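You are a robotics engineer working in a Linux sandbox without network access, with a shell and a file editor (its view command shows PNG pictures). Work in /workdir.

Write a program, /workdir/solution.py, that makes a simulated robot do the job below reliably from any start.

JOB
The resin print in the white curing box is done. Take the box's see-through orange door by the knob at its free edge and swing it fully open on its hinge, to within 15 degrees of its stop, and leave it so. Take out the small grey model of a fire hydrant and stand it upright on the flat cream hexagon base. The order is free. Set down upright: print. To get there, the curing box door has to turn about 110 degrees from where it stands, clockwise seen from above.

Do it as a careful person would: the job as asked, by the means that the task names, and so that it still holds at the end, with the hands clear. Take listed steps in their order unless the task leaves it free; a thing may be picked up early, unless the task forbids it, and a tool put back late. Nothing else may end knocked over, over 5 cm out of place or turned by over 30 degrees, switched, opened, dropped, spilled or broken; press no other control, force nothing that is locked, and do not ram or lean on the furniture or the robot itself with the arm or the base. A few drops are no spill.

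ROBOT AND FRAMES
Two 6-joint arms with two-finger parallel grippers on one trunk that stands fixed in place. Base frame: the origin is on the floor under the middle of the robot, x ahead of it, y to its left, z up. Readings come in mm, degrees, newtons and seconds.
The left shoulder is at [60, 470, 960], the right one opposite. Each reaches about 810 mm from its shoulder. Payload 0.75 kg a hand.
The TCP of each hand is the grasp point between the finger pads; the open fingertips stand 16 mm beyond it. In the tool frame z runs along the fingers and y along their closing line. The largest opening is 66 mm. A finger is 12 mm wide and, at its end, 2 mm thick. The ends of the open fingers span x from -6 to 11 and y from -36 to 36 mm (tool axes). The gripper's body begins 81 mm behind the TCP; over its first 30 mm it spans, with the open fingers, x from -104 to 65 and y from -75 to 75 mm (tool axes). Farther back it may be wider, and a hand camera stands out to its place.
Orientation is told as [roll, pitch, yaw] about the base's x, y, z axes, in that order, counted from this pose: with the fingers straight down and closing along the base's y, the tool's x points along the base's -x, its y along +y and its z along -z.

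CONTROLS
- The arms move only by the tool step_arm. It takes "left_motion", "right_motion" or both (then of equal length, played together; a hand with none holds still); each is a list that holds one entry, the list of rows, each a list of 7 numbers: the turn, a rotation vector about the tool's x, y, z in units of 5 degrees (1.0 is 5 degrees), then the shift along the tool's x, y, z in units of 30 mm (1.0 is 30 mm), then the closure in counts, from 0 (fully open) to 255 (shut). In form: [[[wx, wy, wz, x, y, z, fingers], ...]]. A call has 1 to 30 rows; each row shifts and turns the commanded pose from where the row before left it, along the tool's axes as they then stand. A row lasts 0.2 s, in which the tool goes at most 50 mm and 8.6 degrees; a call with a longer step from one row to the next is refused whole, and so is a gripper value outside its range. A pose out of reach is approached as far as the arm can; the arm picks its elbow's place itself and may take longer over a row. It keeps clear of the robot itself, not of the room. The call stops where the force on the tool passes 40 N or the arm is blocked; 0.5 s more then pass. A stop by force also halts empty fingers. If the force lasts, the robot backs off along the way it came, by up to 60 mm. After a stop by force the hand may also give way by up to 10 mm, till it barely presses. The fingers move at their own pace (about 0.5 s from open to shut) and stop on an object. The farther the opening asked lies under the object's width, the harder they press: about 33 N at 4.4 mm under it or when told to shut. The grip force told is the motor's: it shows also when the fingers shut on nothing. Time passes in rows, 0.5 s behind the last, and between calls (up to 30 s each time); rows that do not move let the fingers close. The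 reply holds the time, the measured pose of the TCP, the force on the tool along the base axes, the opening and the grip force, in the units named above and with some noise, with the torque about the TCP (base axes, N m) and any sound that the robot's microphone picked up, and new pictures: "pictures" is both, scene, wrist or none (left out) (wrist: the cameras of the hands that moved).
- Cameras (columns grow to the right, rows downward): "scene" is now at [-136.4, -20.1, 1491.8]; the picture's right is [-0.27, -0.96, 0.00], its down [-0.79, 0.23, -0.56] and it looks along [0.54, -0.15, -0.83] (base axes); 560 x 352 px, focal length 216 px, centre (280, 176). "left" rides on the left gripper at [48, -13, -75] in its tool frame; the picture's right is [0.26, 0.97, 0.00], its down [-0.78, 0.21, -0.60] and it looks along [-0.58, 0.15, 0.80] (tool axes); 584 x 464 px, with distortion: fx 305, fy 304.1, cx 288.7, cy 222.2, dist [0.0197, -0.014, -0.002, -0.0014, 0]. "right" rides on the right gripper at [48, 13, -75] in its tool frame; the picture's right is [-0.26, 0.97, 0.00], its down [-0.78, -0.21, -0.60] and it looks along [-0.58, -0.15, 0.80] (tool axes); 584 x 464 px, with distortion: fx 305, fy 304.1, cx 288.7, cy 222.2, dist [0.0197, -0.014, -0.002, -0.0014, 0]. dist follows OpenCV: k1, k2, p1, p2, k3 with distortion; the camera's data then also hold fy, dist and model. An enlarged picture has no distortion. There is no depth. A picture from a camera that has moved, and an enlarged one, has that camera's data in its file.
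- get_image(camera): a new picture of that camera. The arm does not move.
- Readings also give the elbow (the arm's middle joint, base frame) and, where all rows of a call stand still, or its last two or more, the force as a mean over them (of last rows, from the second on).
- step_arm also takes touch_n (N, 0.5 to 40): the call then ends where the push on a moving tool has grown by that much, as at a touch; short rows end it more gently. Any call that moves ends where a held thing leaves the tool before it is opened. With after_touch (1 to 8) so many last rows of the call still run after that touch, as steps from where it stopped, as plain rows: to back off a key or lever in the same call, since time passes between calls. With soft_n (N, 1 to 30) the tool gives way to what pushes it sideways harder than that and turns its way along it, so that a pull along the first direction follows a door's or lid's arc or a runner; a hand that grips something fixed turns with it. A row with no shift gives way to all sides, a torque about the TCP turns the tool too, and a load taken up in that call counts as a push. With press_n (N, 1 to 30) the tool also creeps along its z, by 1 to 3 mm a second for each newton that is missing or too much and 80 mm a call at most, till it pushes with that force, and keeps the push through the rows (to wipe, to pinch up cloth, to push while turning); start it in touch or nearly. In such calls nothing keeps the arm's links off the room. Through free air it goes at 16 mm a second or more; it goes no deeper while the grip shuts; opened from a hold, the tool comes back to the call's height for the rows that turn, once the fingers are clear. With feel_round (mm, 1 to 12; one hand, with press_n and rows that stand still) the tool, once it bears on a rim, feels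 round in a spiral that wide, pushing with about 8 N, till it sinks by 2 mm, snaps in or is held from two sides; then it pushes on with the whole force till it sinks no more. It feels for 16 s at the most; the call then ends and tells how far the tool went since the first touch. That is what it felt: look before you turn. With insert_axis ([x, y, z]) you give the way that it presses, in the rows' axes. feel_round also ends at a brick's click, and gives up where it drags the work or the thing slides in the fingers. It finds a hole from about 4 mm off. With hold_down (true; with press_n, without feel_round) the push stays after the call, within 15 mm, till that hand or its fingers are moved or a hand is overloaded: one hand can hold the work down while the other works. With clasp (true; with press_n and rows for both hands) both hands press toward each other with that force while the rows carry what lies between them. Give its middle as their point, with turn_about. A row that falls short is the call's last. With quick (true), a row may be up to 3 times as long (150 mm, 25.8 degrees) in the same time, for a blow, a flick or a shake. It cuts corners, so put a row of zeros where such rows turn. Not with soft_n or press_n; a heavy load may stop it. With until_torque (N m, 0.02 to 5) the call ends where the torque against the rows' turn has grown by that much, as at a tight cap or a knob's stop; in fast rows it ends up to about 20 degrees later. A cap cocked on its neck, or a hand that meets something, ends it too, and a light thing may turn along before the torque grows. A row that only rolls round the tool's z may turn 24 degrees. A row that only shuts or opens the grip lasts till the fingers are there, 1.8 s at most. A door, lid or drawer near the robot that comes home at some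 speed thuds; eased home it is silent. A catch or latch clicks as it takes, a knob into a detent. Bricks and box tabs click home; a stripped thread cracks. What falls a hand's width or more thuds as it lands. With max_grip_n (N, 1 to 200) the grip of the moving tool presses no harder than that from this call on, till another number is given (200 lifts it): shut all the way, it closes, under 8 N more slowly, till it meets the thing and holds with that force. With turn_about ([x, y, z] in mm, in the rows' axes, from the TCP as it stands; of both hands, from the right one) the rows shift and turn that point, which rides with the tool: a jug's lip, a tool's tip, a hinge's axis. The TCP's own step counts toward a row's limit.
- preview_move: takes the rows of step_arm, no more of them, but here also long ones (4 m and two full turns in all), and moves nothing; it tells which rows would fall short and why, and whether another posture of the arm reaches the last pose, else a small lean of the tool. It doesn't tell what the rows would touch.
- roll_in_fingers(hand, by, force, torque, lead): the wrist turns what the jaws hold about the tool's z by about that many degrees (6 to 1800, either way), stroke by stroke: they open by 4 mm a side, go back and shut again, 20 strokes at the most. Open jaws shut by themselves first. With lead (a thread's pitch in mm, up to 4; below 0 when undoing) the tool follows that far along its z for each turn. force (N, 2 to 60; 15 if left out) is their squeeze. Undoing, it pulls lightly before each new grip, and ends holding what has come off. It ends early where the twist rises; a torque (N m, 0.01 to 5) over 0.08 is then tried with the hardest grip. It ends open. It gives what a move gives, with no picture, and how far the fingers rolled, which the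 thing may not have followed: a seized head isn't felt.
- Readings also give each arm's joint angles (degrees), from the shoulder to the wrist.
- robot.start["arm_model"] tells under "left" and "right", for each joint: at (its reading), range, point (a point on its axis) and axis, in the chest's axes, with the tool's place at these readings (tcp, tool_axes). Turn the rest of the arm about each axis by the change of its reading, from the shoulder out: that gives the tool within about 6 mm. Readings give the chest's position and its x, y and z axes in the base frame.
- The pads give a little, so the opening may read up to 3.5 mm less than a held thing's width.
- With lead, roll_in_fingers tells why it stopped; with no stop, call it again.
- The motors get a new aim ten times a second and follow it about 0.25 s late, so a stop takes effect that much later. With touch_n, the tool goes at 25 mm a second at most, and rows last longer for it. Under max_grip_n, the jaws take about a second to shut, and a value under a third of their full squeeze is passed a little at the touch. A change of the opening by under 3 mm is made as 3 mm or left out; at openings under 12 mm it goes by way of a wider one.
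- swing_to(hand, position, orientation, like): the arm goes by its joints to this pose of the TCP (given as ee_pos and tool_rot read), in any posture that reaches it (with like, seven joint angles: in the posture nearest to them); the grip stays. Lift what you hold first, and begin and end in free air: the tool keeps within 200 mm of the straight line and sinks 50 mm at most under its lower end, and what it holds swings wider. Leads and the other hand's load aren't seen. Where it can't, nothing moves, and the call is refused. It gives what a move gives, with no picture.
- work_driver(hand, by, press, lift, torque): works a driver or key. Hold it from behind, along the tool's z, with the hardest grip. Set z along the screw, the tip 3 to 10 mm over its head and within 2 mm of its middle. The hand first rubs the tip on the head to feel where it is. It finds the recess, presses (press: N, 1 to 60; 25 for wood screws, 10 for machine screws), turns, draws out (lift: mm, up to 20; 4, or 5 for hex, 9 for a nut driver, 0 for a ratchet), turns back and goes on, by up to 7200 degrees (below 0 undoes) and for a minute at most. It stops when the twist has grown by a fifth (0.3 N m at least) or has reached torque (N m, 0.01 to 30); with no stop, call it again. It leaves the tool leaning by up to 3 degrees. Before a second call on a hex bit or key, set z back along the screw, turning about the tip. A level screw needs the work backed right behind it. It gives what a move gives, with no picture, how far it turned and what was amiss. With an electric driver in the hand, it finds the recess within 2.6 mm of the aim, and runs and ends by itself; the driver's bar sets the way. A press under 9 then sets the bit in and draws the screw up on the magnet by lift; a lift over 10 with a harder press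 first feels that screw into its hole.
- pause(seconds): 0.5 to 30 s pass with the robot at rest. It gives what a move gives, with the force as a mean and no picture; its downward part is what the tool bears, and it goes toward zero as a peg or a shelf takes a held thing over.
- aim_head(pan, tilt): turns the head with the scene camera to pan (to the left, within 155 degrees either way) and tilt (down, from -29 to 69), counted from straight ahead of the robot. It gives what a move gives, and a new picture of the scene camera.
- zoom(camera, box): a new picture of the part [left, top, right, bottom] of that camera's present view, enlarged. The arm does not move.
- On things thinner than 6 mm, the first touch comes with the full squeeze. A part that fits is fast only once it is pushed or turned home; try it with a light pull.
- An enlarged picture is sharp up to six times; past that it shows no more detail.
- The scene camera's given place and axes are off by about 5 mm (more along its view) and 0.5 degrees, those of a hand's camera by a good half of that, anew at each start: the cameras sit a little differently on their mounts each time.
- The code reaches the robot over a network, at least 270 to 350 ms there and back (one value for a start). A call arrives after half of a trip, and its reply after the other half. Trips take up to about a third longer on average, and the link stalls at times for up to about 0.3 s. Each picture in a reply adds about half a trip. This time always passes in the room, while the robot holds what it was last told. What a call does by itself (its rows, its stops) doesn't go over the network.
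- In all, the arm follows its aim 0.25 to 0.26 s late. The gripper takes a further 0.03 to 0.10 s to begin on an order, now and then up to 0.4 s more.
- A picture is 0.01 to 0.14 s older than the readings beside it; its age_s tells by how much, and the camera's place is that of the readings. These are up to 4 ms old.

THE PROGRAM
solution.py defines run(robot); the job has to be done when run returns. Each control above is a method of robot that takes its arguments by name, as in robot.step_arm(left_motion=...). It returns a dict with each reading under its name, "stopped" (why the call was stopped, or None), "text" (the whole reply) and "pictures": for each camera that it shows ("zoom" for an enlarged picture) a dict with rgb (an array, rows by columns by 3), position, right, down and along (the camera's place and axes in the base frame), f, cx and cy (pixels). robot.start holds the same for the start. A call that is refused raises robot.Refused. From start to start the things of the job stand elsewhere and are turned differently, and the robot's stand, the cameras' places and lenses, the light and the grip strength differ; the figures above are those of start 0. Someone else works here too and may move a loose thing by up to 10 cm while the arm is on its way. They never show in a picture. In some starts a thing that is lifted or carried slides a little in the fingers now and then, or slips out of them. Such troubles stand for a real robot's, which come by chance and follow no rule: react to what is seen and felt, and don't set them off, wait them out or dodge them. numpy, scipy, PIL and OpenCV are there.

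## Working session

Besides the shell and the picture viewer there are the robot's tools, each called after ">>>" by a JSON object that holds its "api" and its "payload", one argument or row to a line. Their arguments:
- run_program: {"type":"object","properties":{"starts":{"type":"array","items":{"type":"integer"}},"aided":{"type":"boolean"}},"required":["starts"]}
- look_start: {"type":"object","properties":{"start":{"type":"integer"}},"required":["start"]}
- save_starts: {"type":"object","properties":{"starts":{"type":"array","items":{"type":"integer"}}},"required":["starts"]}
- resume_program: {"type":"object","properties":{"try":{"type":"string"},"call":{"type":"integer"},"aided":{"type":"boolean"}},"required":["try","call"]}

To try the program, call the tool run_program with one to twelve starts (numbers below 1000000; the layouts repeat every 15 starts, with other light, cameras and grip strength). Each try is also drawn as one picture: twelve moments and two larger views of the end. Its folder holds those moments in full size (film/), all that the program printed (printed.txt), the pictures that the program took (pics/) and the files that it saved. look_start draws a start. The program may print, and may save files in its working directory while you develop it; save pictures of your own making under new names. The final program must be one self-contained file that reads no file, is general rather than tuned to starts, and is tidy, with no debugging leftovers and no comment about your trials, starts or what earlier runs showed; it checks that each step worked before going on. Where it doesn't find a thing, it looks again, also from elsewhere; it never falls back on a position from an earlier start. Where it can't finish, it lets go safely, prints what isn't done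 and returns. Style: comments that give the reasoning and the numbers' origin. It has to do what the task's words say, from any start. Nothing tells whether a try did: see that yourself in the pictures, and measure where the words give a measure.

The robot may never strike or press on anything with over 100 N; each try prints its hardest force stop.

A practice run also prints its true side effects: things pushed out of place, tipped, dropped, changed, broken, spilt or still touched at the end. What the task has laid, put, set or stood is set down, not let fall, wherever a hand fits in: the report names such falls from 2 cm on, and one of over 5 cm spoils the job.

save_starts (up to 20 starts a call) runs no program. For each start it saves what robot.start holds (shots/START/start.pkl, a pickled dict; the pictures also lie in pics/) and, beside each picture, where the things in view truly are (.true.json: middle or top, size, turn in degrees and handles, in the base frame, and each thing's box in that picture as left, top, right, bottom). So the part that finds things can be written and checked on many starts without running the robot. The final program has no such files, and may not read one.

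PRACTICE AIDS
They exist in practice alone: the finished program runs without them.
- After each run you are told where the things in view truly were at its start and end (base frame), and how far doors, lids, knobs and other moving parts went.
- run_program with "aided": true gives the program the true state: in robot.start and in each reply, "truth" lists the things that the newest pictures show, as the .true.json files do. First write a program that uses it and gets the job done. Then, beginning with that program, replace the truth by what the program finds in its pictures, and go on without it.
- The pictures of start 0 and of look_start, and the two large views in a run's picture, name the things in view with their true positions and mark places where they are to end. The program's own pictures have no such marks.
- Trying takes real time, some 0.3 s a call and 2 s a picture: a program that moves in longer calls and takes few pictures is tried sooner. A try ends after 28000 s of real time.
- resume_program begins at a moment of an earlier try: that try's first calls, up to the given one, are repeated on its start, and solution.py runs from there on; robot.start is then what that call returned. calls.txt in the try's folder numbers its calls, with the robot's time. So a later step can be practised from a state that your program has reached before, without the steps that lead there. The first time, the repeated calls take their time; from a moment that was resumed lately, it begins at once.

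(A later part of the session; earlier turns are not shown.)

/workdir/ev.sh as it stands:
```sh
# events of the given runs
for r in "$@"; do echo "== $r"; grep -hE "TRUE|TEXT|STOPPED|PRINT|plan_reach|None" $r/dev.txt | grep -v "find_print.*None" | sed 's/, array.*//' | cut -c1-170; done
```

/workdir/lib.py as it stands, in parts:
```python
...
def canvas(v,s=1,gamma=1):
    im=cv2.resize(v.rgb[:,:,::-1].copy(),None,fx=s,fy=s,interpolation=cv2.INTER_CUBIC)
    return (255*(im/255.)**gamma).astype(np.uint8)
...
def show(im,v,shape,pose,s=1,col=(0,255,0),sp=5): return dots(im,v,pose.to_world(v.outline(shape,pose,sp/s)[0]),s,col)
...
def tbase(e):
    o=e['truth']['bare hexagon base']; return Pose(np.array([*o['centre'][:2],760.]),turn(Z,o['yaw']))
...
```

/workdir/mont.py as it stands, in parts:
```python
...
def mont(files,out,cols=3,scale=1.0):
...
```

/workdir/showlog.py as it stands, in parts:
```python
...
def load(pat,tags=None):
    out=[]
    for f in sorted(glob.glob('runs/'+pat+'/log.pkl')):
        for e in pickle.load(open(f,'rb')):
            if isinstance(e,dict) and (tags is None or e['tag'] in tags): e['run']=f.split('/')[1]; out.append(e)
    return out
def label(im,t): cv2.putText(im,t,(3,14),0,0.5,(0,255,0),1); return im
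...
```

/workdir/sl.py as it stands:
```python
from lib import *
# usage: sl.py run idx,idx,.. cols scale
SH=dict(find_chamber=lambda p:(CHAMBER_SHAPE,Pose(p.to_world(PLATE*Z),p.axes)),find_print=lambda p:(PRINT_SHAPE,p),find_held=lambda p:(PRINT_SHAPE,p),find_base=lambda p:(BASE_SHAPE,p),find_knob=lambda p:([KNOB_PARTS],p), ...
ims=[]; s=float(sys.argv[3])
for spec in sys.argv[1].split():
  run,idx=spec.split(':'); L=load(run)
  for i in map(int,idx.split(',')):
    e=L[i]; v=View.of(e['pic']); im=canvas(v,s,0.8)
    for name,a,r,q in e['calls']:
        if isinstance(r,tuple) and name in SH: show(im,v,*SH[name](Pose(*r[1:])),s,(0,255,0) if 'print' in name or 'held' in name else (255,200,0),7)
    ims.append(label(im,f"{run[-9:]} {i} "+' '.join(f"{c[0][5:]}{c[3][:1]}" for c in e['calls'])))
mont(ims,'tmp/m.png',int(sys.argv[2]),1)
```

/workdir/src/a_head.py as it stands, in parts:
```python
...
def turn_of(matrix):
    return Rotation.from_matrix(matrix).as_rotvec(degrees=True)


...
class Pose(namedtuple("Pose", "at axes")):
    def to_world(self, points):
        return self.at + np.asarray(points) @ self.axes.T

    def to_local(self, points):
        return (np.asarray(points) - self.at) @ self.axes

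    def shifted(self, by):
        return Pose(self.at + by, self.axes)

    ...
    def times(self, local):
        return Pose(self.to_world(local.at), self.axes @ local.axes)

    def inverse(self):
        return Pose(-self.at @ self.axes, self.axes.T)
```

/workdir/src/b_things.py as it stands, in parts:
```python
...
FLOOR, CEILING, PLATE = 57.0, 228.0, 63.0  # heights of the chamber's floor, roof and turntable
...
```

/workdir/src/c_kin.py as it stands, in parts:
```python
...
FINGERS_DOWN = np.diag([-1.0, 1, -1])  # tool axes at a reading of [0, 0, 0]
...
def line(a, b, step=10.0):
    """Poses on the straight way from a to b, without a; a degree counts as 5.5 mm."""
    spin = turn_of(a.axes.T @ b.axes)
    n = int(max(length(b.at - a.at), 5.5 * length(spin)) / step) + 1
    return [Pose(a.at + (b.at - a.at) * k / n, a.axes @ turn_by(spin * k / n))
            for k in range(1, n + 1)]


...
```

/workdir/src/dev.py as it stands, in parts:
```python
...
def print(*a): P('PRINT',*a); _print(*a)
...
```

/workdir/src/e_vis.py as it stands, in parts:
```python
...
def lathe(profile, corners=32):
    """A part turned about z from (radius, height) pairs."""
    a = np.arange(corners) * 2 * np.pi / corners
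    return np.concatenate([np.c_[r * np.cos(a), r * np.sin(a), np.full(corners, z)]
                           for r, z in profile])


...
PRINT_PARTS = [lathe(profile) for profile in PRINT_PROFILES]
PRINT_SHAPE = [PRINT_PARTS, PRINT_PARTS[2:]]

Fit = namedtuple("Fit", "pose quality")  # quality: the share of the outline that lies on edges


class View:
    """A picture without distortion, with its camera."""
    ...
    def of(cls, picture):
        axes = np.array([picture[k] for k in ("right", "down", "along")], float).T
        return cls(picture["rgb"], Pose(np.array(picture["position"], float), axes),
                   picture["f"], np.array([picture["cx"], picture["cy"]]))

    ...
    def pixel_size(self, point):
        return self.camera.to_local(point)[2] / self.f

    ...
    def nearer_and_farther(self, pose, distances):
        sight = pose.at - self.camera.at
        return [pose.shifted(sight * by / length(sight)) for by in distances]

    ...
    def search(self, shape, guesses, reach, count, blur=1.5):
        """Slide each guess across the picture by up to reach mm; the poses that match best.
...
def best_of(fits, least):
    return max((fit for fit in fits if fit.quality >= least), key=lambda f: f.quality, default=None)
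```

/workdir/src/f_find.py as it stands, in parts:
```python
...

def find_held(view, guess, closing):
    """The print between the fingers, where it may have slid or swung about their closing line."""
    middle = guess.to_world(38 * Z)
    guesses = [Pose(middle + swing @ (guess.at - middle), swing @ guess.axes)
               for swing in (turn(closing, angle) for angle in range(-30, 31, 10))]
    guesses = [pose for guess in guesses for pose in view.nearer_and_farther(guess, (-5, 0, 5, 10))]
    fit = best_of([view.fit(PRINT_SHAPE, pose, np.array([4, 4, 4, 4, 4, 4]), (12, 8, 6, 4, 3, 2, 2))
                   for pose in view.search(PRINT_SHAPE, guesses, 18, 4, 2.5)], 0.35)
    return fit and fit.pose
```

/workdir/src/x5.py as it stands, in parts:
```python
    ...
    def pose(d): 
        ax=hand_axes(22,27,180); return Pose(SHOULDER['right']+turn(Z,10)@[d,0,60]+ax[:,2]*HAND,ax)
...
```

```bash
cd /workdir; sh ev.sh runs/017_start{7,3,4,5,8} 2>/dev/null || bash ev.sh runs/017_start{7,3,4,5,8}
```

```text
== runs/017_start7
   TRUE curing box [615.0, 49.0, 877.0] [  0.   0. 117.] tilt 0 yaw 45.0
   TRUE hydrant prin [578.0, 15.0, 851.0] [-50.2   2.1  91. ] tilt 0 yaw 45.0
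plan_reach (Reach(heading=5, tilt=36, height=38, short=0)
   TRUE hydrant prin [578.0, 16.0, 856.0] [-49.5   2.8  96. ] tilt 0 yaw 45.0
   TRUE hydrant prin [507.0, -61.0, 855.0] [-154.1   -1.4   95. ] tilt 2 yaw 44.0
   TRUE hydrant prin [673.0, -288.0, 861.0] [-197.3 -279.3  101. ] tilt 6 yaw 39.0
[23] find_base [0.24] None
PRINT the hand does not see the base
PRINT 107.91829788728423 False
== runs/017_start3
   TRUE curing box [580.0, 14.0, 877.0] [  0.   0. 117.] tilt 0 yaw 45.0
   TRUE hydrant prin [543.0, -20.0, 851.0] [-49.5   1.4  91. ] tilt 0 yaw 45.0
plan_reach (Reach(heading=5, tilt=30, height=40, short=5)
   TRUE hydrant prin [469.0, -78.0, 859.0] [-142.8   12.7   99. ] tilt 0 yaw 44.0
plan_carry None 0.2
PRINT the hand does not reach the base
PRINT 109.16678922872705 False
== runs/017_start4
   TRUE curing box [509.0, 84.0, 877.0] [  0.   0. 117.] tilt 0 yaw 45.0
   TRUE hydrant prin [472.0, 51.0, 851.0] [-50.2   2.1  91. ] tilt 0 yaw 45.0
plan_reach (Reach(heading=-5, tilt=39, height=38, short=0)
   TRUE hydrant prin [473.0, 50.0, 851.0] [-49.5  -0.   91. ] tilt 1 yaw 46.0
   TRUE hydrant prin [473.0, 50.0, 856.0] [-49.5  -0.   96. ] tilt 1 yaw 45.0
   TRUE hydrant prin [406.0, -30.0, 859.0] [-153.4   -9.2   99. ] tilt 5 yaw 45.0
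plan_carry None 0.2
PRINT the hand does not reach the base
PRINT 107.96831385733147 False
== runs/017_start5
   TRUE curing box [580.0, 14.0, 877.0] [  0.   0. 117.] tilt 0 yaw 45.0
   TRUE hydrant prin [543.0, -21.0, 851.0] [-50.2   1.6  91. ] tilt 0 yaw 46.0
plan_reach (Reach(heading=5, tilt=42, height=38, short=0)
   TRUE hydrant prin [588.0, 2.0, 851.0] [ -2.4 -14.8  91. ] tilt 0 yaw 46.0
PRINT Print: the print is no longer where it was; backing out.
plan_reach (Reach(heading=-15, tilt=33, height=38, short=0)
   TRUE hydrant prin [588.0, 1.0, 856.0] [ -3.1 -15.5  96. ] tilt 0 yaw 46.0
   TRUE hydrant prin [485.0, -98.0, 862.0] [-145.9  -10.2  102. ] tilt 1 yaw 48.0
   TRUE hydrant prin [542.0, -216.0, 830.0] [-191.2 -133.2   70. ] tilt 8 yaw 37.0
   TRUE hydrant prin [569.0, -215.0, 829.0] [-171.7 -151.9   69. ] tilt 13 yaw 37.0
PRINT the right arm fell short
PRINT 108.52097417532158 False
== runs/017_start8
   TRUE curing box [544.0, 49.0, 877.0] [  0.   0. 117.] tilt 0 yaw 45.0
   TRUE hydrant prin [507.0, 15.0, 851.0] [-49.5   2.8  91. ] tilt 0 yaw 45.0
plan_reach (Reach(heading=-5, tilt=30, height=38, short=0)
   TRUE hydrant prin [511.0, 10.0, 852.0] [-50.2  -3.5  92. ] tilt 0 yaw 46.0
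   TRUE hydrant prin [444.0, -63.0, 860.0] [-149.2   -7.8  100. ] tilt 1 yaw 45.0
plan_carry None 0.3
PRINT the hand does not reach the base
PRINT 108.9893764053249 False
```

```bash
cd /workdir; for k in 7 3 5; do echo; tail -22 runs/017_start$k/dev.txt | grep -v TRUE | head -19| cut -c1-150; done
```

```text
[17] find_print [0.89, 0.34, 0.26] [569.2  22.5 820. ] moved [ 0.6 -0.3 -0.5] [-0.2  0.1 -0. ]
  r #55 t=122.1 [565.8  25.5 858.4] err [-0.2 -0.3  0.7] [ 0.3 -0.1 -0. ] F [-19 -15   5] q [ 42  52  61  28  16 138] op 66.0
[18] find_chamber [0.52, 0.52, 0.51] [607.6  53.3 756.9] moved [ 2.5 -3.   0.2] [-0.4  0.1 -1.4]
[18] find_print [0.88, 0.4, 0.31] [571.7  20.4 819.9] moved [ 0.7 -0.4 -0.5] [ 0.1 -0.1  0. ]
  r #57 t=124.6 [567.5  24.4 856. ] err [-1.1  0.3 -1.6] [-0.2  0.2  0.2] F [-18 -16   4] q [ 42  53  60  22  17 145] op 66.0
[19] find_chamber [0.52, 0.52, 0.52] [607.9  52.5 756.7] moved [ 0.3 -0.8 -0.2] [-0.1 -0.   0. ]
[19] find_print [0.86, 0.41, 0.34] [572.   19.9 819.9] moved [0.  0.1 0.1] [ 0. -0.  0.]
[20] find_held [0.8, 0.68, 0.54] [572.4  20.1 820.2] moved [0.5 0.3 0.3] [ 0.8 -0.2 -2.2]
  r #61 t=130.2 [567.   24.9 860.3] err [-0.4 -0.4  0.1] [-0.1  0.2 -0. ] F [ 4  4 -9] q [ 43  52  60  21  17 146] op 31.7
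  r #62 t=134.2 [495.9 -46.1 864.3] err [ 0.1  0.1 -2. ] [-0.1 -0.2 -0. ] F [ 10  11 -12] q [42 34 95 98  7 68] op 31.7
[21] find_held [0.8, 0.65, 0.65] [500.2 -50.7 828.4] moved [-0.5  0.2  0.1] [ 0.1  0.2 -0. ]
plan_carry 50 0.2
  r #64 t=140.7 [ 664.9 -273.2  865.1] err [-0.6 -0.3 -1.6] [0.1 0.  0.4] F [-20  -2   3] q [ 8 44 77 69 35 87] op 31.7
[22] find_held [0.76, 0.64, 0.57] [ 666.3 -274.8  828.1] moved [ 0.2 -0.1 -0.6] [-0.2 -0.1 -3.4]
[23] find_base [0.24] None
PRINT the hand does not see the base
[26] refind_box [0.73, 0.43] [603.5  43.4 755.6] moved [-0.  0.  0.] [ 0.  0. -0.]
[26] find_door [0.68, 0.66, 0.64] 107.91829788728423
PRINT 107.91829788728423 False

[14] find_print [0.84, 0.3, 0.24] [537.9 -30.  815. ] moved [ 0.1 -0.  -0.1] [-0.1  0.1  0. ]
  r #48 t=117.7 [518.6 -57.1 867.1] err [ 3.2 -2.2  0.1] [-0.2 -0.1 -0.4] F [-11 -10   4] q [ 40  36  96 145  13  29] op 66.0
  r #49 t=118.9 [516.1 -54.1 867.2] err [0.7 0.8 0.2] [-0.1  0.1 -0.2] F [2 0 1] q [ 40  36  96 146  13  29] op 66.0
[15] find_chamber [0.63, 0.63, 0.63] [574.4   3.8 751.8] moved [0.5 0.1 1. ] [-0.1 -0.1  0.2]
[15] find_print [0.87, 0.29, 0.25] [538.6 -29.6 815.7] moved [ 0.2  0.3 -0.3] [-0.2  0.2 -0. ]
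  r #51 t=121.5 [536.7 -31.7 858.2] err [ 1.   0.4 -0. ] [-0.2 -0.3 -0.1] F [-10 -11   6] q [ 41  41  87 138  10  37] op 66.0
[16] find_chamber [0.52, 0.51, 0.49] [574.9   4.1 752.8] moved [0.5 0.4 0.9] [-0.   0.  -1.2]
[16] find_print [0.88, 0.34, 0.33] [539.2 -29.  816. ] moved [ 0.7 -0.6 -0.7] [-0.1 -0.1 -0. ]
  r #53 t=123.5 [536.3 -30.1 858.2] err [ 0.1  1.3 -0.3] [ 0.1 -0.2  0.1] F [-3 -5 -1] q [ 41  41  87 144   9  31] op 66.0
[17] find_chamber [0.53, 0.53, 0.5] [574.1   4.4 752.5] moved [-0.8  0.2 -0.2] [0.  0.1 0.3]
[17] find_print [0.87, 0.42, 0.28] [538.4 -28.9 815.9] moved [-0.2  0.1  0.1] [-0.2  0.  -0. ]
[18] find_held [0.67, 0.56, 0.53] [537.6 -25.8 814.6] moved [-0.8  3.2 -1.3] [-0.1  0.9  5. ]
  r #57 t=128.1 [535.7 -29.9 859.3] err [-0.7 -0.4 -4.1] [-0.5  0.3  0.1] F [ 6  6 -9] q [ 41  41  87 143   9  32] op 32.8
  r #58 t=129.3 [535.8 -29.9 859.7] err [-0.6 -0.4 -3.7] [-0.4  0.3  0.1] F [ 4  5 -7] q [ 41  41  87 143   9  32] op 32.8
  r #59 t=133.1 [461.5 -89.2 866.2] err [ 3.2 -0.3 -3.5] [-0.2  0.2 -0.4] F [12  9 -8] q [ 42  27 113 168  20   8] op 32.8
[19] find_held [0.63, 0.61, 0.59] [476.3 -69.  820.6] moved [13.7 16.6 -0.8] [ 22.8 -21.5  -2.1]
plan_carry None 0.2
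PRINT the hand does not reach the base
[22] refind_box [0.8, 0.39] [583.2  10.4 754. ] moved [ 0.3  0.1 -0.2] [0. 0. 0.]

[22] find_chamber [0.45, 0.44, 0.31] [574.4  20.5 759.4] moved [0.2 0.7 1.2] [0.2 0.2 1. ]
[22] find_print [0.84, 0.32, 0.27] [586.4   4.5 820.6] moved [-0.5 -0.  -0.2] [-0.2 -0.3 -0. ]
  r #72 t=164.8 [587.8   1.3 856.3] err [ 0.1 -1.2 -2.2] [-0.2  0.4 -0.3] F [ 6 10 -4] q [  45   52   63  -50   13 -120] op 66.0
[23] find_chamber [0.5, 0.48, 0.37] [574.6  20.2 759.8] moved [ 0.3 -0.3  0.4] [-0.1 -0.3  0.1]
[23] find_print [0.78, 0.29, 0.27] [586.5   4.2 821. ] moved [ 0.1 -0.1 -0. ] [-0.2  0.1 -0. ]
[24] find_held [0.69, 0.51, 0.51] [586.8   4.3 821.2] moved [0.3 0.1 0.2] [ 0.6 -0.1  0.7]
  r #76 t=170.2 [588.2  -0.4 860.6] err [ 0.2 -0.5  0.5] [-0.2 -0.  -0.1] F [  7   8 -11] q [  44   52   63  -48   14 -123] op 32.3
  r #77 t=175.3 [ 483.8 -102.1  863.2] err [ 0.7 -0.1 -0.2] [-0.  -0.3  0.5] F [13 11 -7] q [  44   28  109 -144   17  -24] op 32.3
[25] find_held [0.71, 0.55, 0.55] [482.9 -98.5 827.9] moved [ 0.  -0.4 -0.4] [-0.7  0.4  1.4]
plan_carry 20 0.6
  r #79 t=180.4 [ 540.4 -220.4  829.3] err [ 2.2 -0.6  0.6] [-0.1 -0.1  0. ] F [11  6 -8] q [  31   31  113 -153   19  -20] op 31.0
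[26] find_held [0.56, 0.51, 0.5] [ 558.2 -208.4  793.5] moved [18.7 10.6 -0.4] [  9.7 -27.3   1.4]
[27] find_base [0.67, 0.66, 0.64] [ 617.9 -204.5  754.6] moved [  5.5 -13.5   0.3] up [ 2.4 -3.5]
  r #82 t=184.3 [ 567.5 -216.   830.2] err [-51.8  -2.3  -3.3] [  3.6 -18.9  -0.2] F [-11  -3   8] q [ 28  33 102 -92   5 -82] op 31.0
PRINT the right arm fell short
[30] refind_box [0.72, 0.33] [575.9  18.1 772.8] moved [ 0.2  0.1 -0.1] [0. 0. 0.]
[30] find_door [0.59, 0.59, 0.52] 108.52097417532158
PRINT 108.52097417532158 False
```

```bash
cd /workdir; python sl.py '017_start3:18,19 017_start5:25,26,27 017_start7:22,23 017_start8:19' 4 0.7; for k in 4 8; do echo; tail -12 runs/017_start$k/dev.txt | grep -v TRUE | head -8| cut -c1-150; done
```

```text
[20] find_held [0.68, 0.61, 0.61] [469.1  58.6 824.9] moved [ 1.1 -1.2  0.6] [ 0.6 -1.4 -0.4]
  r #62 t=127.3 [466.3  64.1 867.1] err [ 0.8 -0.6  0.3] [-0.2 -0.1 -0.2] F [-1 -3 -8] q [  56   45   72  -45   18 -135] op 30.8
  r #63 t=131.3 [401.2 -14.6 872.5] err [-0.6 -0.  -1.2] [0.2 0.2 0.1] F [ 9 10 -9] q [ 58  28 103 -94  13 -84] op 26.8
[21] find_held [0.64, 0.64, 0.61] [411.1  -5.8 827.3] moved [ 6.7 14.4 -7.4] [16.7 -8.8  3.2]
plan_carry None 0.2
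PRINT the hand does not reach the base
[24] refind_box [0.8, 0.47] [510.1  87.4 759.8] moved [-1.1 -0.2  0.7] [ 0.   0.  -0.1]
[24] find_door [0.6, 0.6, 0.56] 107.96831385733147

[19] find_held [0.5, 0.47, 0.44] [517.5  25.7 815.3] moved [17.2  7.6 -3.4] [ 15.9 -12.9  -3.9]
  r #63 t=144.9 [500.5  18.4 858. ] err [ 0.1 -0.5 -2.5] [-0.1  0.2 -0. ] F [  4   6 -11] q [  51   43   84 -127   11  -48] op 33.5
  r #64 t=146.1 [500.7  18.  858.3] err [ 0.3 -0.9 -2.2] [-0.2  0.2 -0.1] F [ 2  1 -8] q [  51   43   84 -126   11  -49] op 33.5
  r #65 t=149.9 [433.3 -55.8 863.3] err [ 1.4 -0.4 -2.3] [ 0.1  0.1 -0.1] F [10 13 -9] q [  51   29  112 -155   22  -19] op 33.5
[20] find_held [0.49, 0.43, 0.35] [450.  -45.2 818.5] moved [-0.4  3.8 -3.6] [ 0.5 -2.7 -2.6]
plan_carry None 0.3
PRINT the hand does not reach the base
[23] refind_box [0.83, 0.42] [543.6  42.7 752.5] moved [ 0.7 -0.  -0.4] [0. 0. 0.]
```

View /workdir/tmp/m.png

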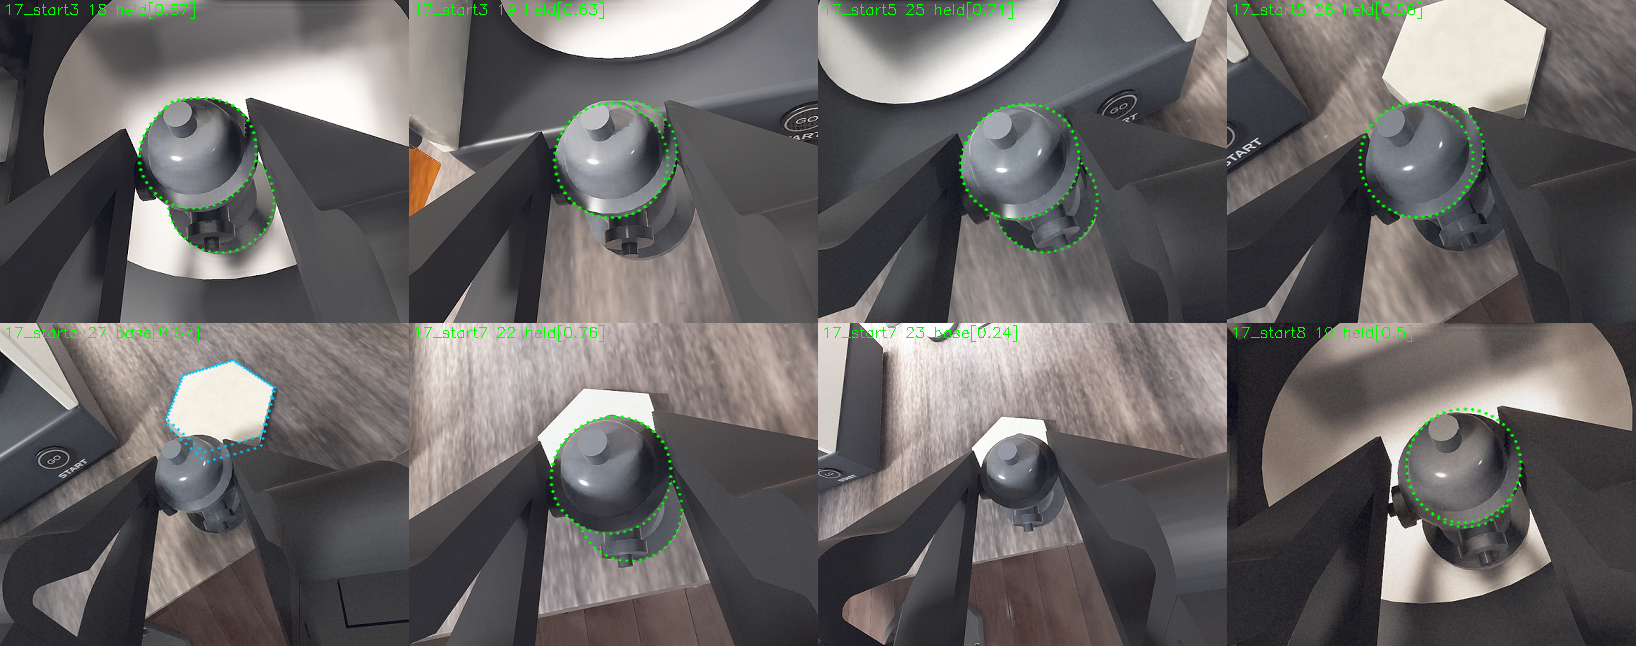

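```bash
cd /workdir; cat t5.py; cat > t6.py <<'E'
from lib import *
# where the hand finally saw the base, against guesses from the head
for r in sorted(glob.glob('runs/01[2-9]*')+glob.glob('runs/0[2-9]*')):
    try: L=load(r[5:])
    except Exception: continue
    hb=hs=ch=None; first=None
    for e in L:
        for name,a,res,q in e['calls']:
            if not isinstance(res,tuple): continue
            p=Pose(*res[1:])
            if name=='refind_box' and first is None: hb=p
            if name=='find_base' and e['cam']=='scene': hs=p
            if name=='find_chamber' and first is None: ch=p
            if name=='find_base' and e['cam']!='scene' and first is None:
                first=p; c=np.array([0,0,PLATE])
                print(r[5:],'head-true',hs.at-tbase(e).at,'hand-head',p.at-hs.at,'box shift',ch.to_world(c)-hb.to_world(c),'full',p.at-ch.to_world(hb.to_local(hs.at)))
E
python t6.py
```

```text
from lib import *
# replay logged finder calls with the present finders
def un(x): return Pose(*x[1:]) if isinstance(x,tuple) and x and isinstance(x[0],str) else x
names=sys.argv[2].split(',')
for e in load(sys.argv[1]):
    for name,a,r,q in e.get('calls',[]):
        if name in names:
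            n=globals()[name](View.of(e['pic']),*map(un,a)); r=un(r)
            d=(n.at-r.at) if isinstance(n,Pose) and isinstance(r,Pose) else (n if not isinstance(n,Pose) else 'new', r if not isinstance(r,Pose) else 'old')
            print(e['run'],e['n'],name,q[:2],'->',Q[:3],d)
012_start6 head-true [-1.8  5.3 -0.8] hand-head [-12.5  -3.6  -3.3] box shift [-2.7  4.9  0.6] full [-13.8 -10.7   7.2]
013_start0 head-true [-2.1 -2.6  6.6] hand-head [-7.7 23.4 -3.2] box shift [-16.5  22.6   2.6] full [-12.9  -3.3 -19.6]
013_start2 head-true [3.2 8.5 0. ] hand-head [-14.8  -8.9  -1.6] box shift [-8.7 -2.9  1. ] full [-3.4 -8.9  2.5]
017_start1 head-true [-8.4 -7.2  5.9] hand-head [ 14.2 -12.5   0.3] box shift [ 9.5 -5.2  5.1] full [33.4  0.6 13.3]
017_start5 head-true [-8.7  7.2 18.9] hand-head [  2.6 -11.7 -24.3] box shift [  0.9  -0.9 -13.3] full [  5.5 -13.5   0.3]
```

```bash
cd /workdir; cat > t7.py <<'E'
from lib import *
def un(x): return Pose(*x[1:]) if isinstance(x,tuple) and x and isinstance(x[0],str) else x
def toolof(e,s='right'): return Pose(np.array(e['arms'][s+'_ee_pos'],float),Rotation.from_euler('xyz',e['arms'][s+'_tool_rot'],degrees=True).as_matrix()@FINGERS_DOWN)
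ims=[]
for r in sorted(glob.glob('runs/'+sys.argv[1])):
    try: L=load(r[5:])
    except Exception: continue
    held=None
    for i,e in enumerate(L):
        for name,a,res,q in e['calls']:
            if name=='find_print': held=None
            if name!='find_held': continue
            t=toolof(e); v=View.of(e['pic'])
            if held is None: held=t.inverse().times(un(a[0]))
            g=t.times(held); t0=time.time(); n=find_held(v,g,t.axes[:,1])
            if n: print(r[5:],i,Q[:3],'op',e['arms']['right_opening'],'flange',g.to_local(n.to_world(38*Z)) -38*Z,'foot',g.to_local(n.at),'rot',turn_of(g.axes.T@n.axes)[:2],round(time.time()-t0,1))
            else: print(r[5:],i,Q[:3],None)
            im=canvas(v,0.55,0.7)
            if n: show(im,v,HELD_SHAPE,n,0.55,sp=7)
            ims.append(label(im,f'{r[5:]} {i}'))
mont(ims[:20],'tmp/m.png',5,1)
E
python - <<'E'
def sub(f,a,b,n=1):
    s=open(f).read(); assert s.count(a)>=1,(f,a); open(f,'w').write(s.replace(a,b,n))
sub('/workdir/src/e_vis.py',"PRINT_SHAPE = [PRINT_PARTS, PRINT_PARTS[2:]]\n","""PRINT_SHAPE = [PRINT_PARTS, PRINT_PARTS[2:]]
# Between the fingers it is seen nearly from above, where nut and dome tell most of its lean.
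HELD_SHAPE = PRINT_SHAPE + [PRINT_PARTS[3:], PRINT_PARTS[4:], [lathe([(3, 57)])]]
""")
f='/workdir/src/f_find.py'
s=open(f).read(); a=s.index('def find_held')
s=s[:a]+'''def find_held(view, guess, closing):
    """The print between the fingers, where it may have slid or swung about their closing line.
    A fit away from the guess has to be clearly better than one at it."""
    def fit(pose):
        return view.fit(HELD_SHAPE, pose, np.array([2, 2, 2, 2, 2, 2]), (12, 8, 6, 4, 3, 2, 2))

    middle = guess.to_world(38 * Z)
    guesses = [Pose(middle + swing @ (guess.at - middle), swing @ guess.axes)
               for swing in (turn(closing, angle) for angle in range(-32, 33, 8))]
    guesses = [pose for guess in guesses for pose in view.nearer_and_farther(guess, (-4, 0, 4, 8, 12))]
    same = fit(guess)
    other = best_of(map(fit, view.search(HELD_SHAPE, guesses, 16, 4, 2.5)), max(same.quality + 0.08, 0.4))
    return other.pose if other else same.pose if same.quality > 0.3 else None
'''
open(f,'w').write(s)
E
python t7.py '017*'
```

```text
017_start1 18 [0.72, 0.72, 0.59] op 31.2 flange [-0.2  0.4 -0.4] foot [ 0.   0.2 -0.4] rot [-0.4 -0.3] 1.0
017_start1 19 [0.65, 0.65, 0.41] op 31.2 flange [-0.1  0.4 -0.2] foot [ 0.3  0.  -0.2] rot [-0.6 -0.6] 0.9
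017_start1 20 [0.67, 0.67, 0.52] op 31.0 flange [-0.2  0.   0.1] foot [-0.1 -0.8  0.1] rot [-1.2 -0.1] 0.9
017_start1 22 [0.71, 0.7, 0.48] op 31.0 flange [ 0.   0.4 -0.4] foot [ 0.5 -0.2 -0.4] rot [-1.  -0.7] 1.0
017_start1 24 [0.67, 0.65, 0.53] op 31.0 flange [ 0.6  0.3 -0.3] foot [ 1.1 -0.4 -0.3] rot [-1.1 -0.7] 0.9
017_start3 18 [0.7, 0.7, 0.69] op 32.8 flange [0.6 2.1 0.6] foot [0.6 2.1 0.6] rot [ 0. -0.] 1.0
017_start3 19 [0.72, 0.72, 0.7] op 32.8 flange [0.5 1.7 1.1] foot [0.6 1.8 1.1] rot [ 0.  -0.2] 1.0
017_start4 20 [0.69, 0.69, 0.43] op 30.4 flange [-0.9 -1.   0.1] foot [-0.4 -1.8  0.1] rot [-1.2 -0.7] 1.0
017_start4 21 [0.66, 0.47, 0.45] op 26.8 flange [-1.2  1.1 -0.3] foot [-0.5 -2.5 -0.1] rot [-5.4 -1.2] 0.9
017_start5 24 [0.68, 0.66, 0.65] op 32.3 flange [ 0.3 -0.3 -0.1] foot [ 0.3 -0.1 -0.1] rot [0.3 0. ] 1.0
017_start5 25 [0.69, 0.69, 0.68] op 32.3 flange [-0.1 -0.6  0.3] foot [ 0.1 -0.5  0.3] rot [ 0.3 -0.2] 1.0
017_start5 26 [0.72, 0.64, 0.33] op 31.0 flange [ 0.8 -0.2  1.7] foot [-0.4 -3.2  1.8] rot [-4.6  1.9] 1.0
017_start7 20 [0.74, 0.72, 0.55] op 31.7 flange [ 0.3 -0.5  0.3] foot [ 0.2 -0.3  0.3] rot [0.2 0.2] 0.9
017_start7 21 [0.71, 0.71, 0.4] op 31.7 flange [ 0.2 -0.   0.3] foot [0.3 0.3 0.3] rot [ 0.4 -0.1] 0.9
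017_start7 22 [0.71, 0.7, 0.59] op 31.7 flange [ 0.3 -0.1 -0.2] foot [ 0.3 -0.  -0.2] rot [ 0.2 -0. ] 0.9
017_start8 19 [0.41, 0.35, 0.33] op 33.5 flange [ 4.3 -7.7 -6.2] foot [18.9 -4.5 -3.2] rot [  4.6 -22.7] 1.0
017_start8 20 [0.37, 0.34, 0.33] None
```

View /workdir/tmp/m.png

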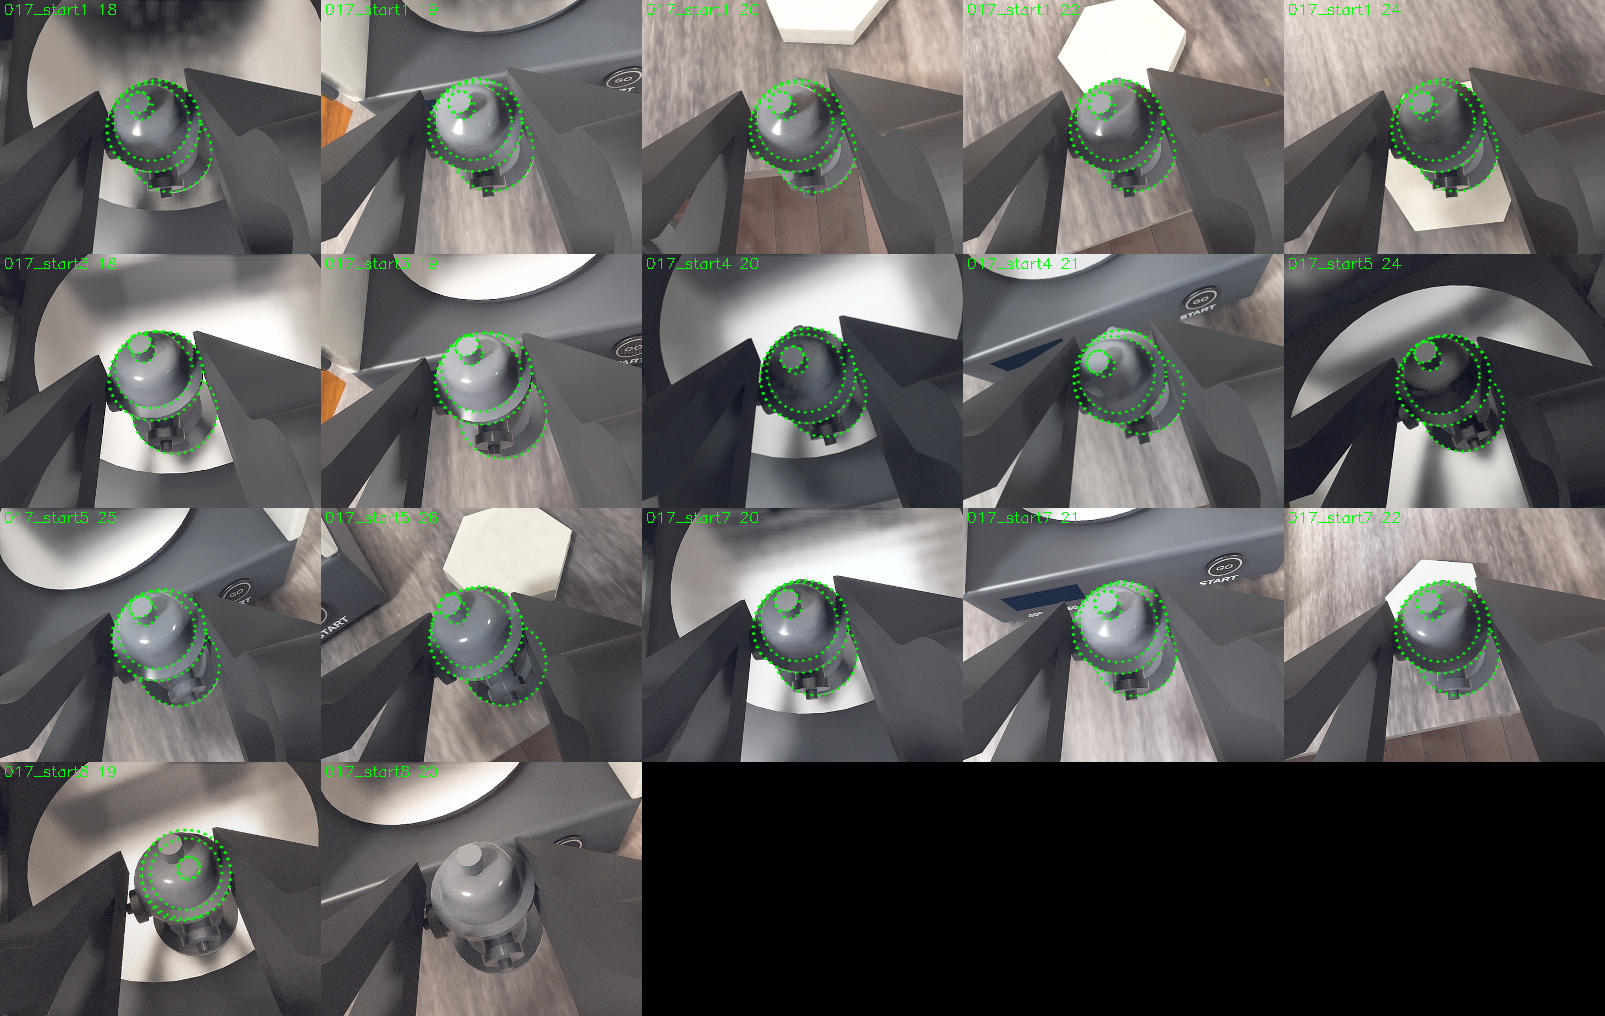

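```bash
cd /workdir; grep -n -A32 plan_reach runs/017_start8/dev.txt | cut -c1-150; python sl.py '017_start8:13,14,15,16,17,18' 3 0.9
```

```text
43:plan_reach (Reach(heading=-5, tilt=30, height=38, short=0), array([  50.3,   28.3,  111.9, -155. ,   21.3,  -20. ])) 0.6
44-  r #49 t=127.9 [439.9 -60.8 865.4] err [1.3 0.6 1. ] [ 0.3  0.  -0.2] F [ -9 -10   4] q [  50   28  112 -155   21  -20] op 66.0
45-[13] find_chamber [0.77, 0.77, 0.77] [532.8  54.3 753.4] moved [-9.5  9.   0.4] [0.8 0.4 1.1]
46-[13] find_print [0.9, 0.29, 0.26] [498.1  18.6 817. ] moved [-0.  -0.3  0.6] [-0. -0.  0.]
47-  r #51 t=130.3 [447.1 -39.2 865.1] err [-0.3  0.6  0.7] [-0.2  0.1  0.5] F [ -9 -11   5] q [  51   31  107 -156   18  -19] op 66.0
48-[14] find_chamber [0.72, 0.72, 0.72] [533.7  53.7 753.8] moved [ 0.9 -0.6  0.4] [-0.  -0.  -0.2]
49-[14] find_print [0.85, 0.28, 0.27] [498.8  18.2 817.5] moved [-0.   0.   0.1] [-0.  0. -0.]
50-  r #53 t=132.7 [463.1 -22.5 866.1] err [-0.2  1.   1.3] [ 0.1 -0.2  0.2] F [-11 -11   5] q [  51   34  101 -151   16  -24] op 66.0
51-[15] find_chamber [0.68, 0.68, 0.68] [534.2  53.6 754.2] moved [ 0.5 -0.   0.4] [ 0.  -0.  -0.1]
52-[15] find_print [0.88, 0.3, 0.29] [499.2  18.1 817.8] moved [ 0.1  0.  -0.1] [-0.1  0.  -0. ]
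53-  r #55 t=135.3 [477.1  -1.2 865.4] err [0.5 0.2 0.5] [-0.   0.   0.1] F [-12 -12   5] q [  51   37   93 -141   13  -34] op 66.0
54-[16] find_chamber [0.63, 0.63, 0.62] [534.6  53.5 754.9] moved [ 0.4 -0.2  0.7] [ 0.1 -0.1  0.2]
55-[16] find_print [0.86, 0.36, 0.24] [499.8  17.9 818.1] moved [ 0.2  0.2 -0.2] [-0.4  0.2  0. ]
56-  r #57 t=138.0 [499.2  18.8 854.1] err [-0.3  0.6 -2. ] [-0.2  0.1  0.1] F [-13 -12   6] q [  50   43   85 -134   10  -42] op 66.0
57-[17] find_chamber [0.55, 0.5, 0.48] [534.9  53.  755.7] moved [ 0.4 -0.5  0.9] [-0.1  0.1 -1.1]
58-[17] find_print [0.87, 0.31, 0.28] [500.4  17.6 818.4] moved [ 0.8 -0.6 -0.6] [-0.2  0.   0. ]
59-  r #59 t=140.2 [500.4  17.8 854.7] err [ 0.3 -0.2 -1.7] [-0.3  0.1  0.4] F [ 1  0 -6] q [  50   43   84 -130   11  -46] op 66.0
60-[18] find_chamber [0.57, 0.53, 0.52] [535.   53.5 755.9] moved [0.  0.6 0.2] [ 0.1 -0.   0.1]
61-[18] find_print [0.88, 0.31, 0.31] [500.4  18.  818.6] moved [-0.1  0.   0.1] [-0.3 -0.   0. ]
62-   TRUE hydrant prin [511.0, 10.0, 852.0] [-50.2  -3.5  92. ] tilt 0 yaw 46.0
63-[19] find_held [0.5, 0.47, 0.44] [517.5  25.7 815.3] moved [17.2  7.6 -3.4] [ 15.9 -12.9  -3.9]
64-  r #63 t=144.9 [500.5  18.4 858. ] err [ 0.1 -0.5 -2.5] [-0.1  0.2 -0. ] F [  4   6 -11] q [  51   43   84 -127   11  -48] op 33.5
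65-  r #64 t=146.1 [500.7  18.  858.3] err [ 0.3 -0.9 -2.2] [-0.2  0.2 -0.1] F [ 2  1 -8] q [  51   43   84 -126   11  -49] op 33.5
66-   TRUE hydrant prin [444.0, -63.0, 860.0] [-149.2   -7.8  100. ] tilt 1 yaw 45.0
67-  r #65 t=149.9 [433.3 -55.8 863.3] err [ 1.4 -0.4 -2.3] [ 0.1  0.1 -0.1] F [10 13 -9] q [  51   29  112 -155   22  -19] op 33.5
68-[20] find_held [0.49, 0.43, 0.35] [450.  -45.2 818.5] moved [-0.4  3.8 -3.6] [ 0.5 -2.7 -2.6]
69-plan_carry None 0.3
70-PRINT the hand does not reach the base
71-[23] refind_box [0.83, 0.42] [543.6  42.7 752.5] moved [ 0.7 -0.  -0.4] [0. 0. 0.]
72-[23] find_door [0.77, 0.72, 0.7] 108.9893764053249
73-PRINT 108.9893764053249 False
```

View /workdir/tmp/m.png

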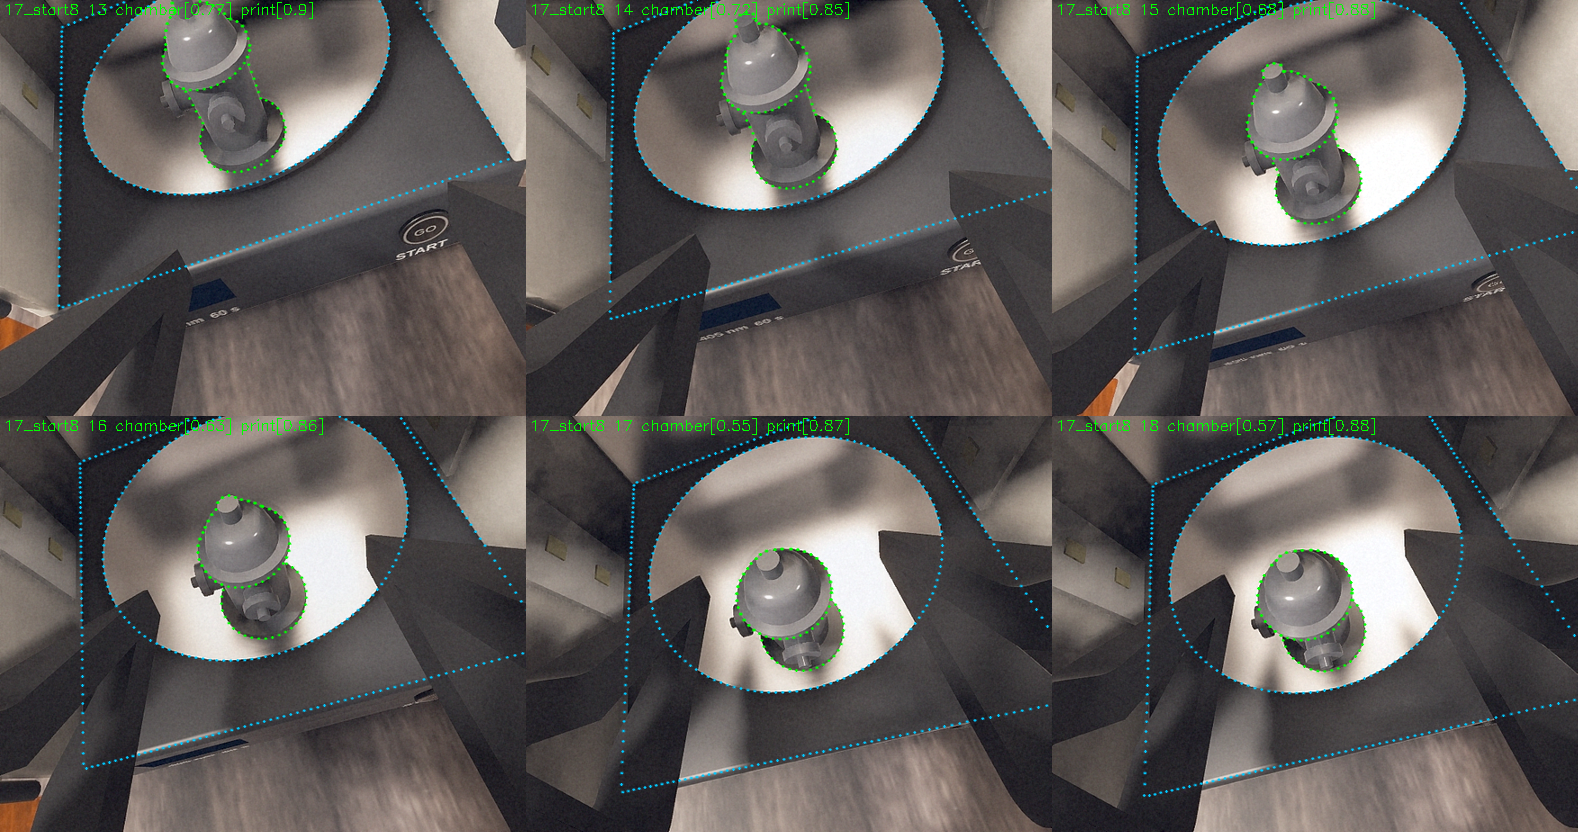

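```bash
cd /workdir; cat > t8.py <<'E'
from lib import *
def un(x): return Pose(*x[1:]) if isinstance(x,tuple) and x and isinstance(x[0],str) else x
L=load('017_start8'); e=L[19]; v=View.of(e['pic']); g=un(e['calls'][0][1][0]); cl=e['calls'][0][1][1]
print(L[18]['arms']['right_ee_pos'],L[18]['arms']['right_tool_rot'],e['arms']['right_ee_pos'],e['arms']['right_tool_rot'],v.f,v.pixel_size(g.at))
print(L[18]['pic']['position'],e['pic']['position'])
ims=[]
for d in (0,-4,-6):
    p=g.shifted(d*cl*np.sign(cl[1])); f=v.fit(HELD_SHAPE,p,np.array([2,2,2,2,2,2]),(12,8,6,4,3,2,2)); print(f.quality,g.to_local(f.pose.at))
    im=canvas(v,1,0.7); show(im,v,HELD_SHAPE,p,1,(0,0,255),7); show(im,v,HELD_SHAPE,f.pose,1,(0,255,0),7); ims.append(im)
mont(ims,'tmp/m.png',3,1)
E
python t8.py
```

```text
[500.4, 17.8, 854.7] [1.6, 59.7, -137.3] [500.4, 18.9, 856.5] [1.7, 60.0, -137.4] 505.5 0.2435093681322465
[477.9 -16.5 934.1] [477.8 -16.  935.6]
0.24882629107981222 [ 0.4 -0.1  1.1]
0.308411214953271 [ 0.6 -6.5  1. ]
0.7253086419753086 [-0.  -6.6  1.1]
```

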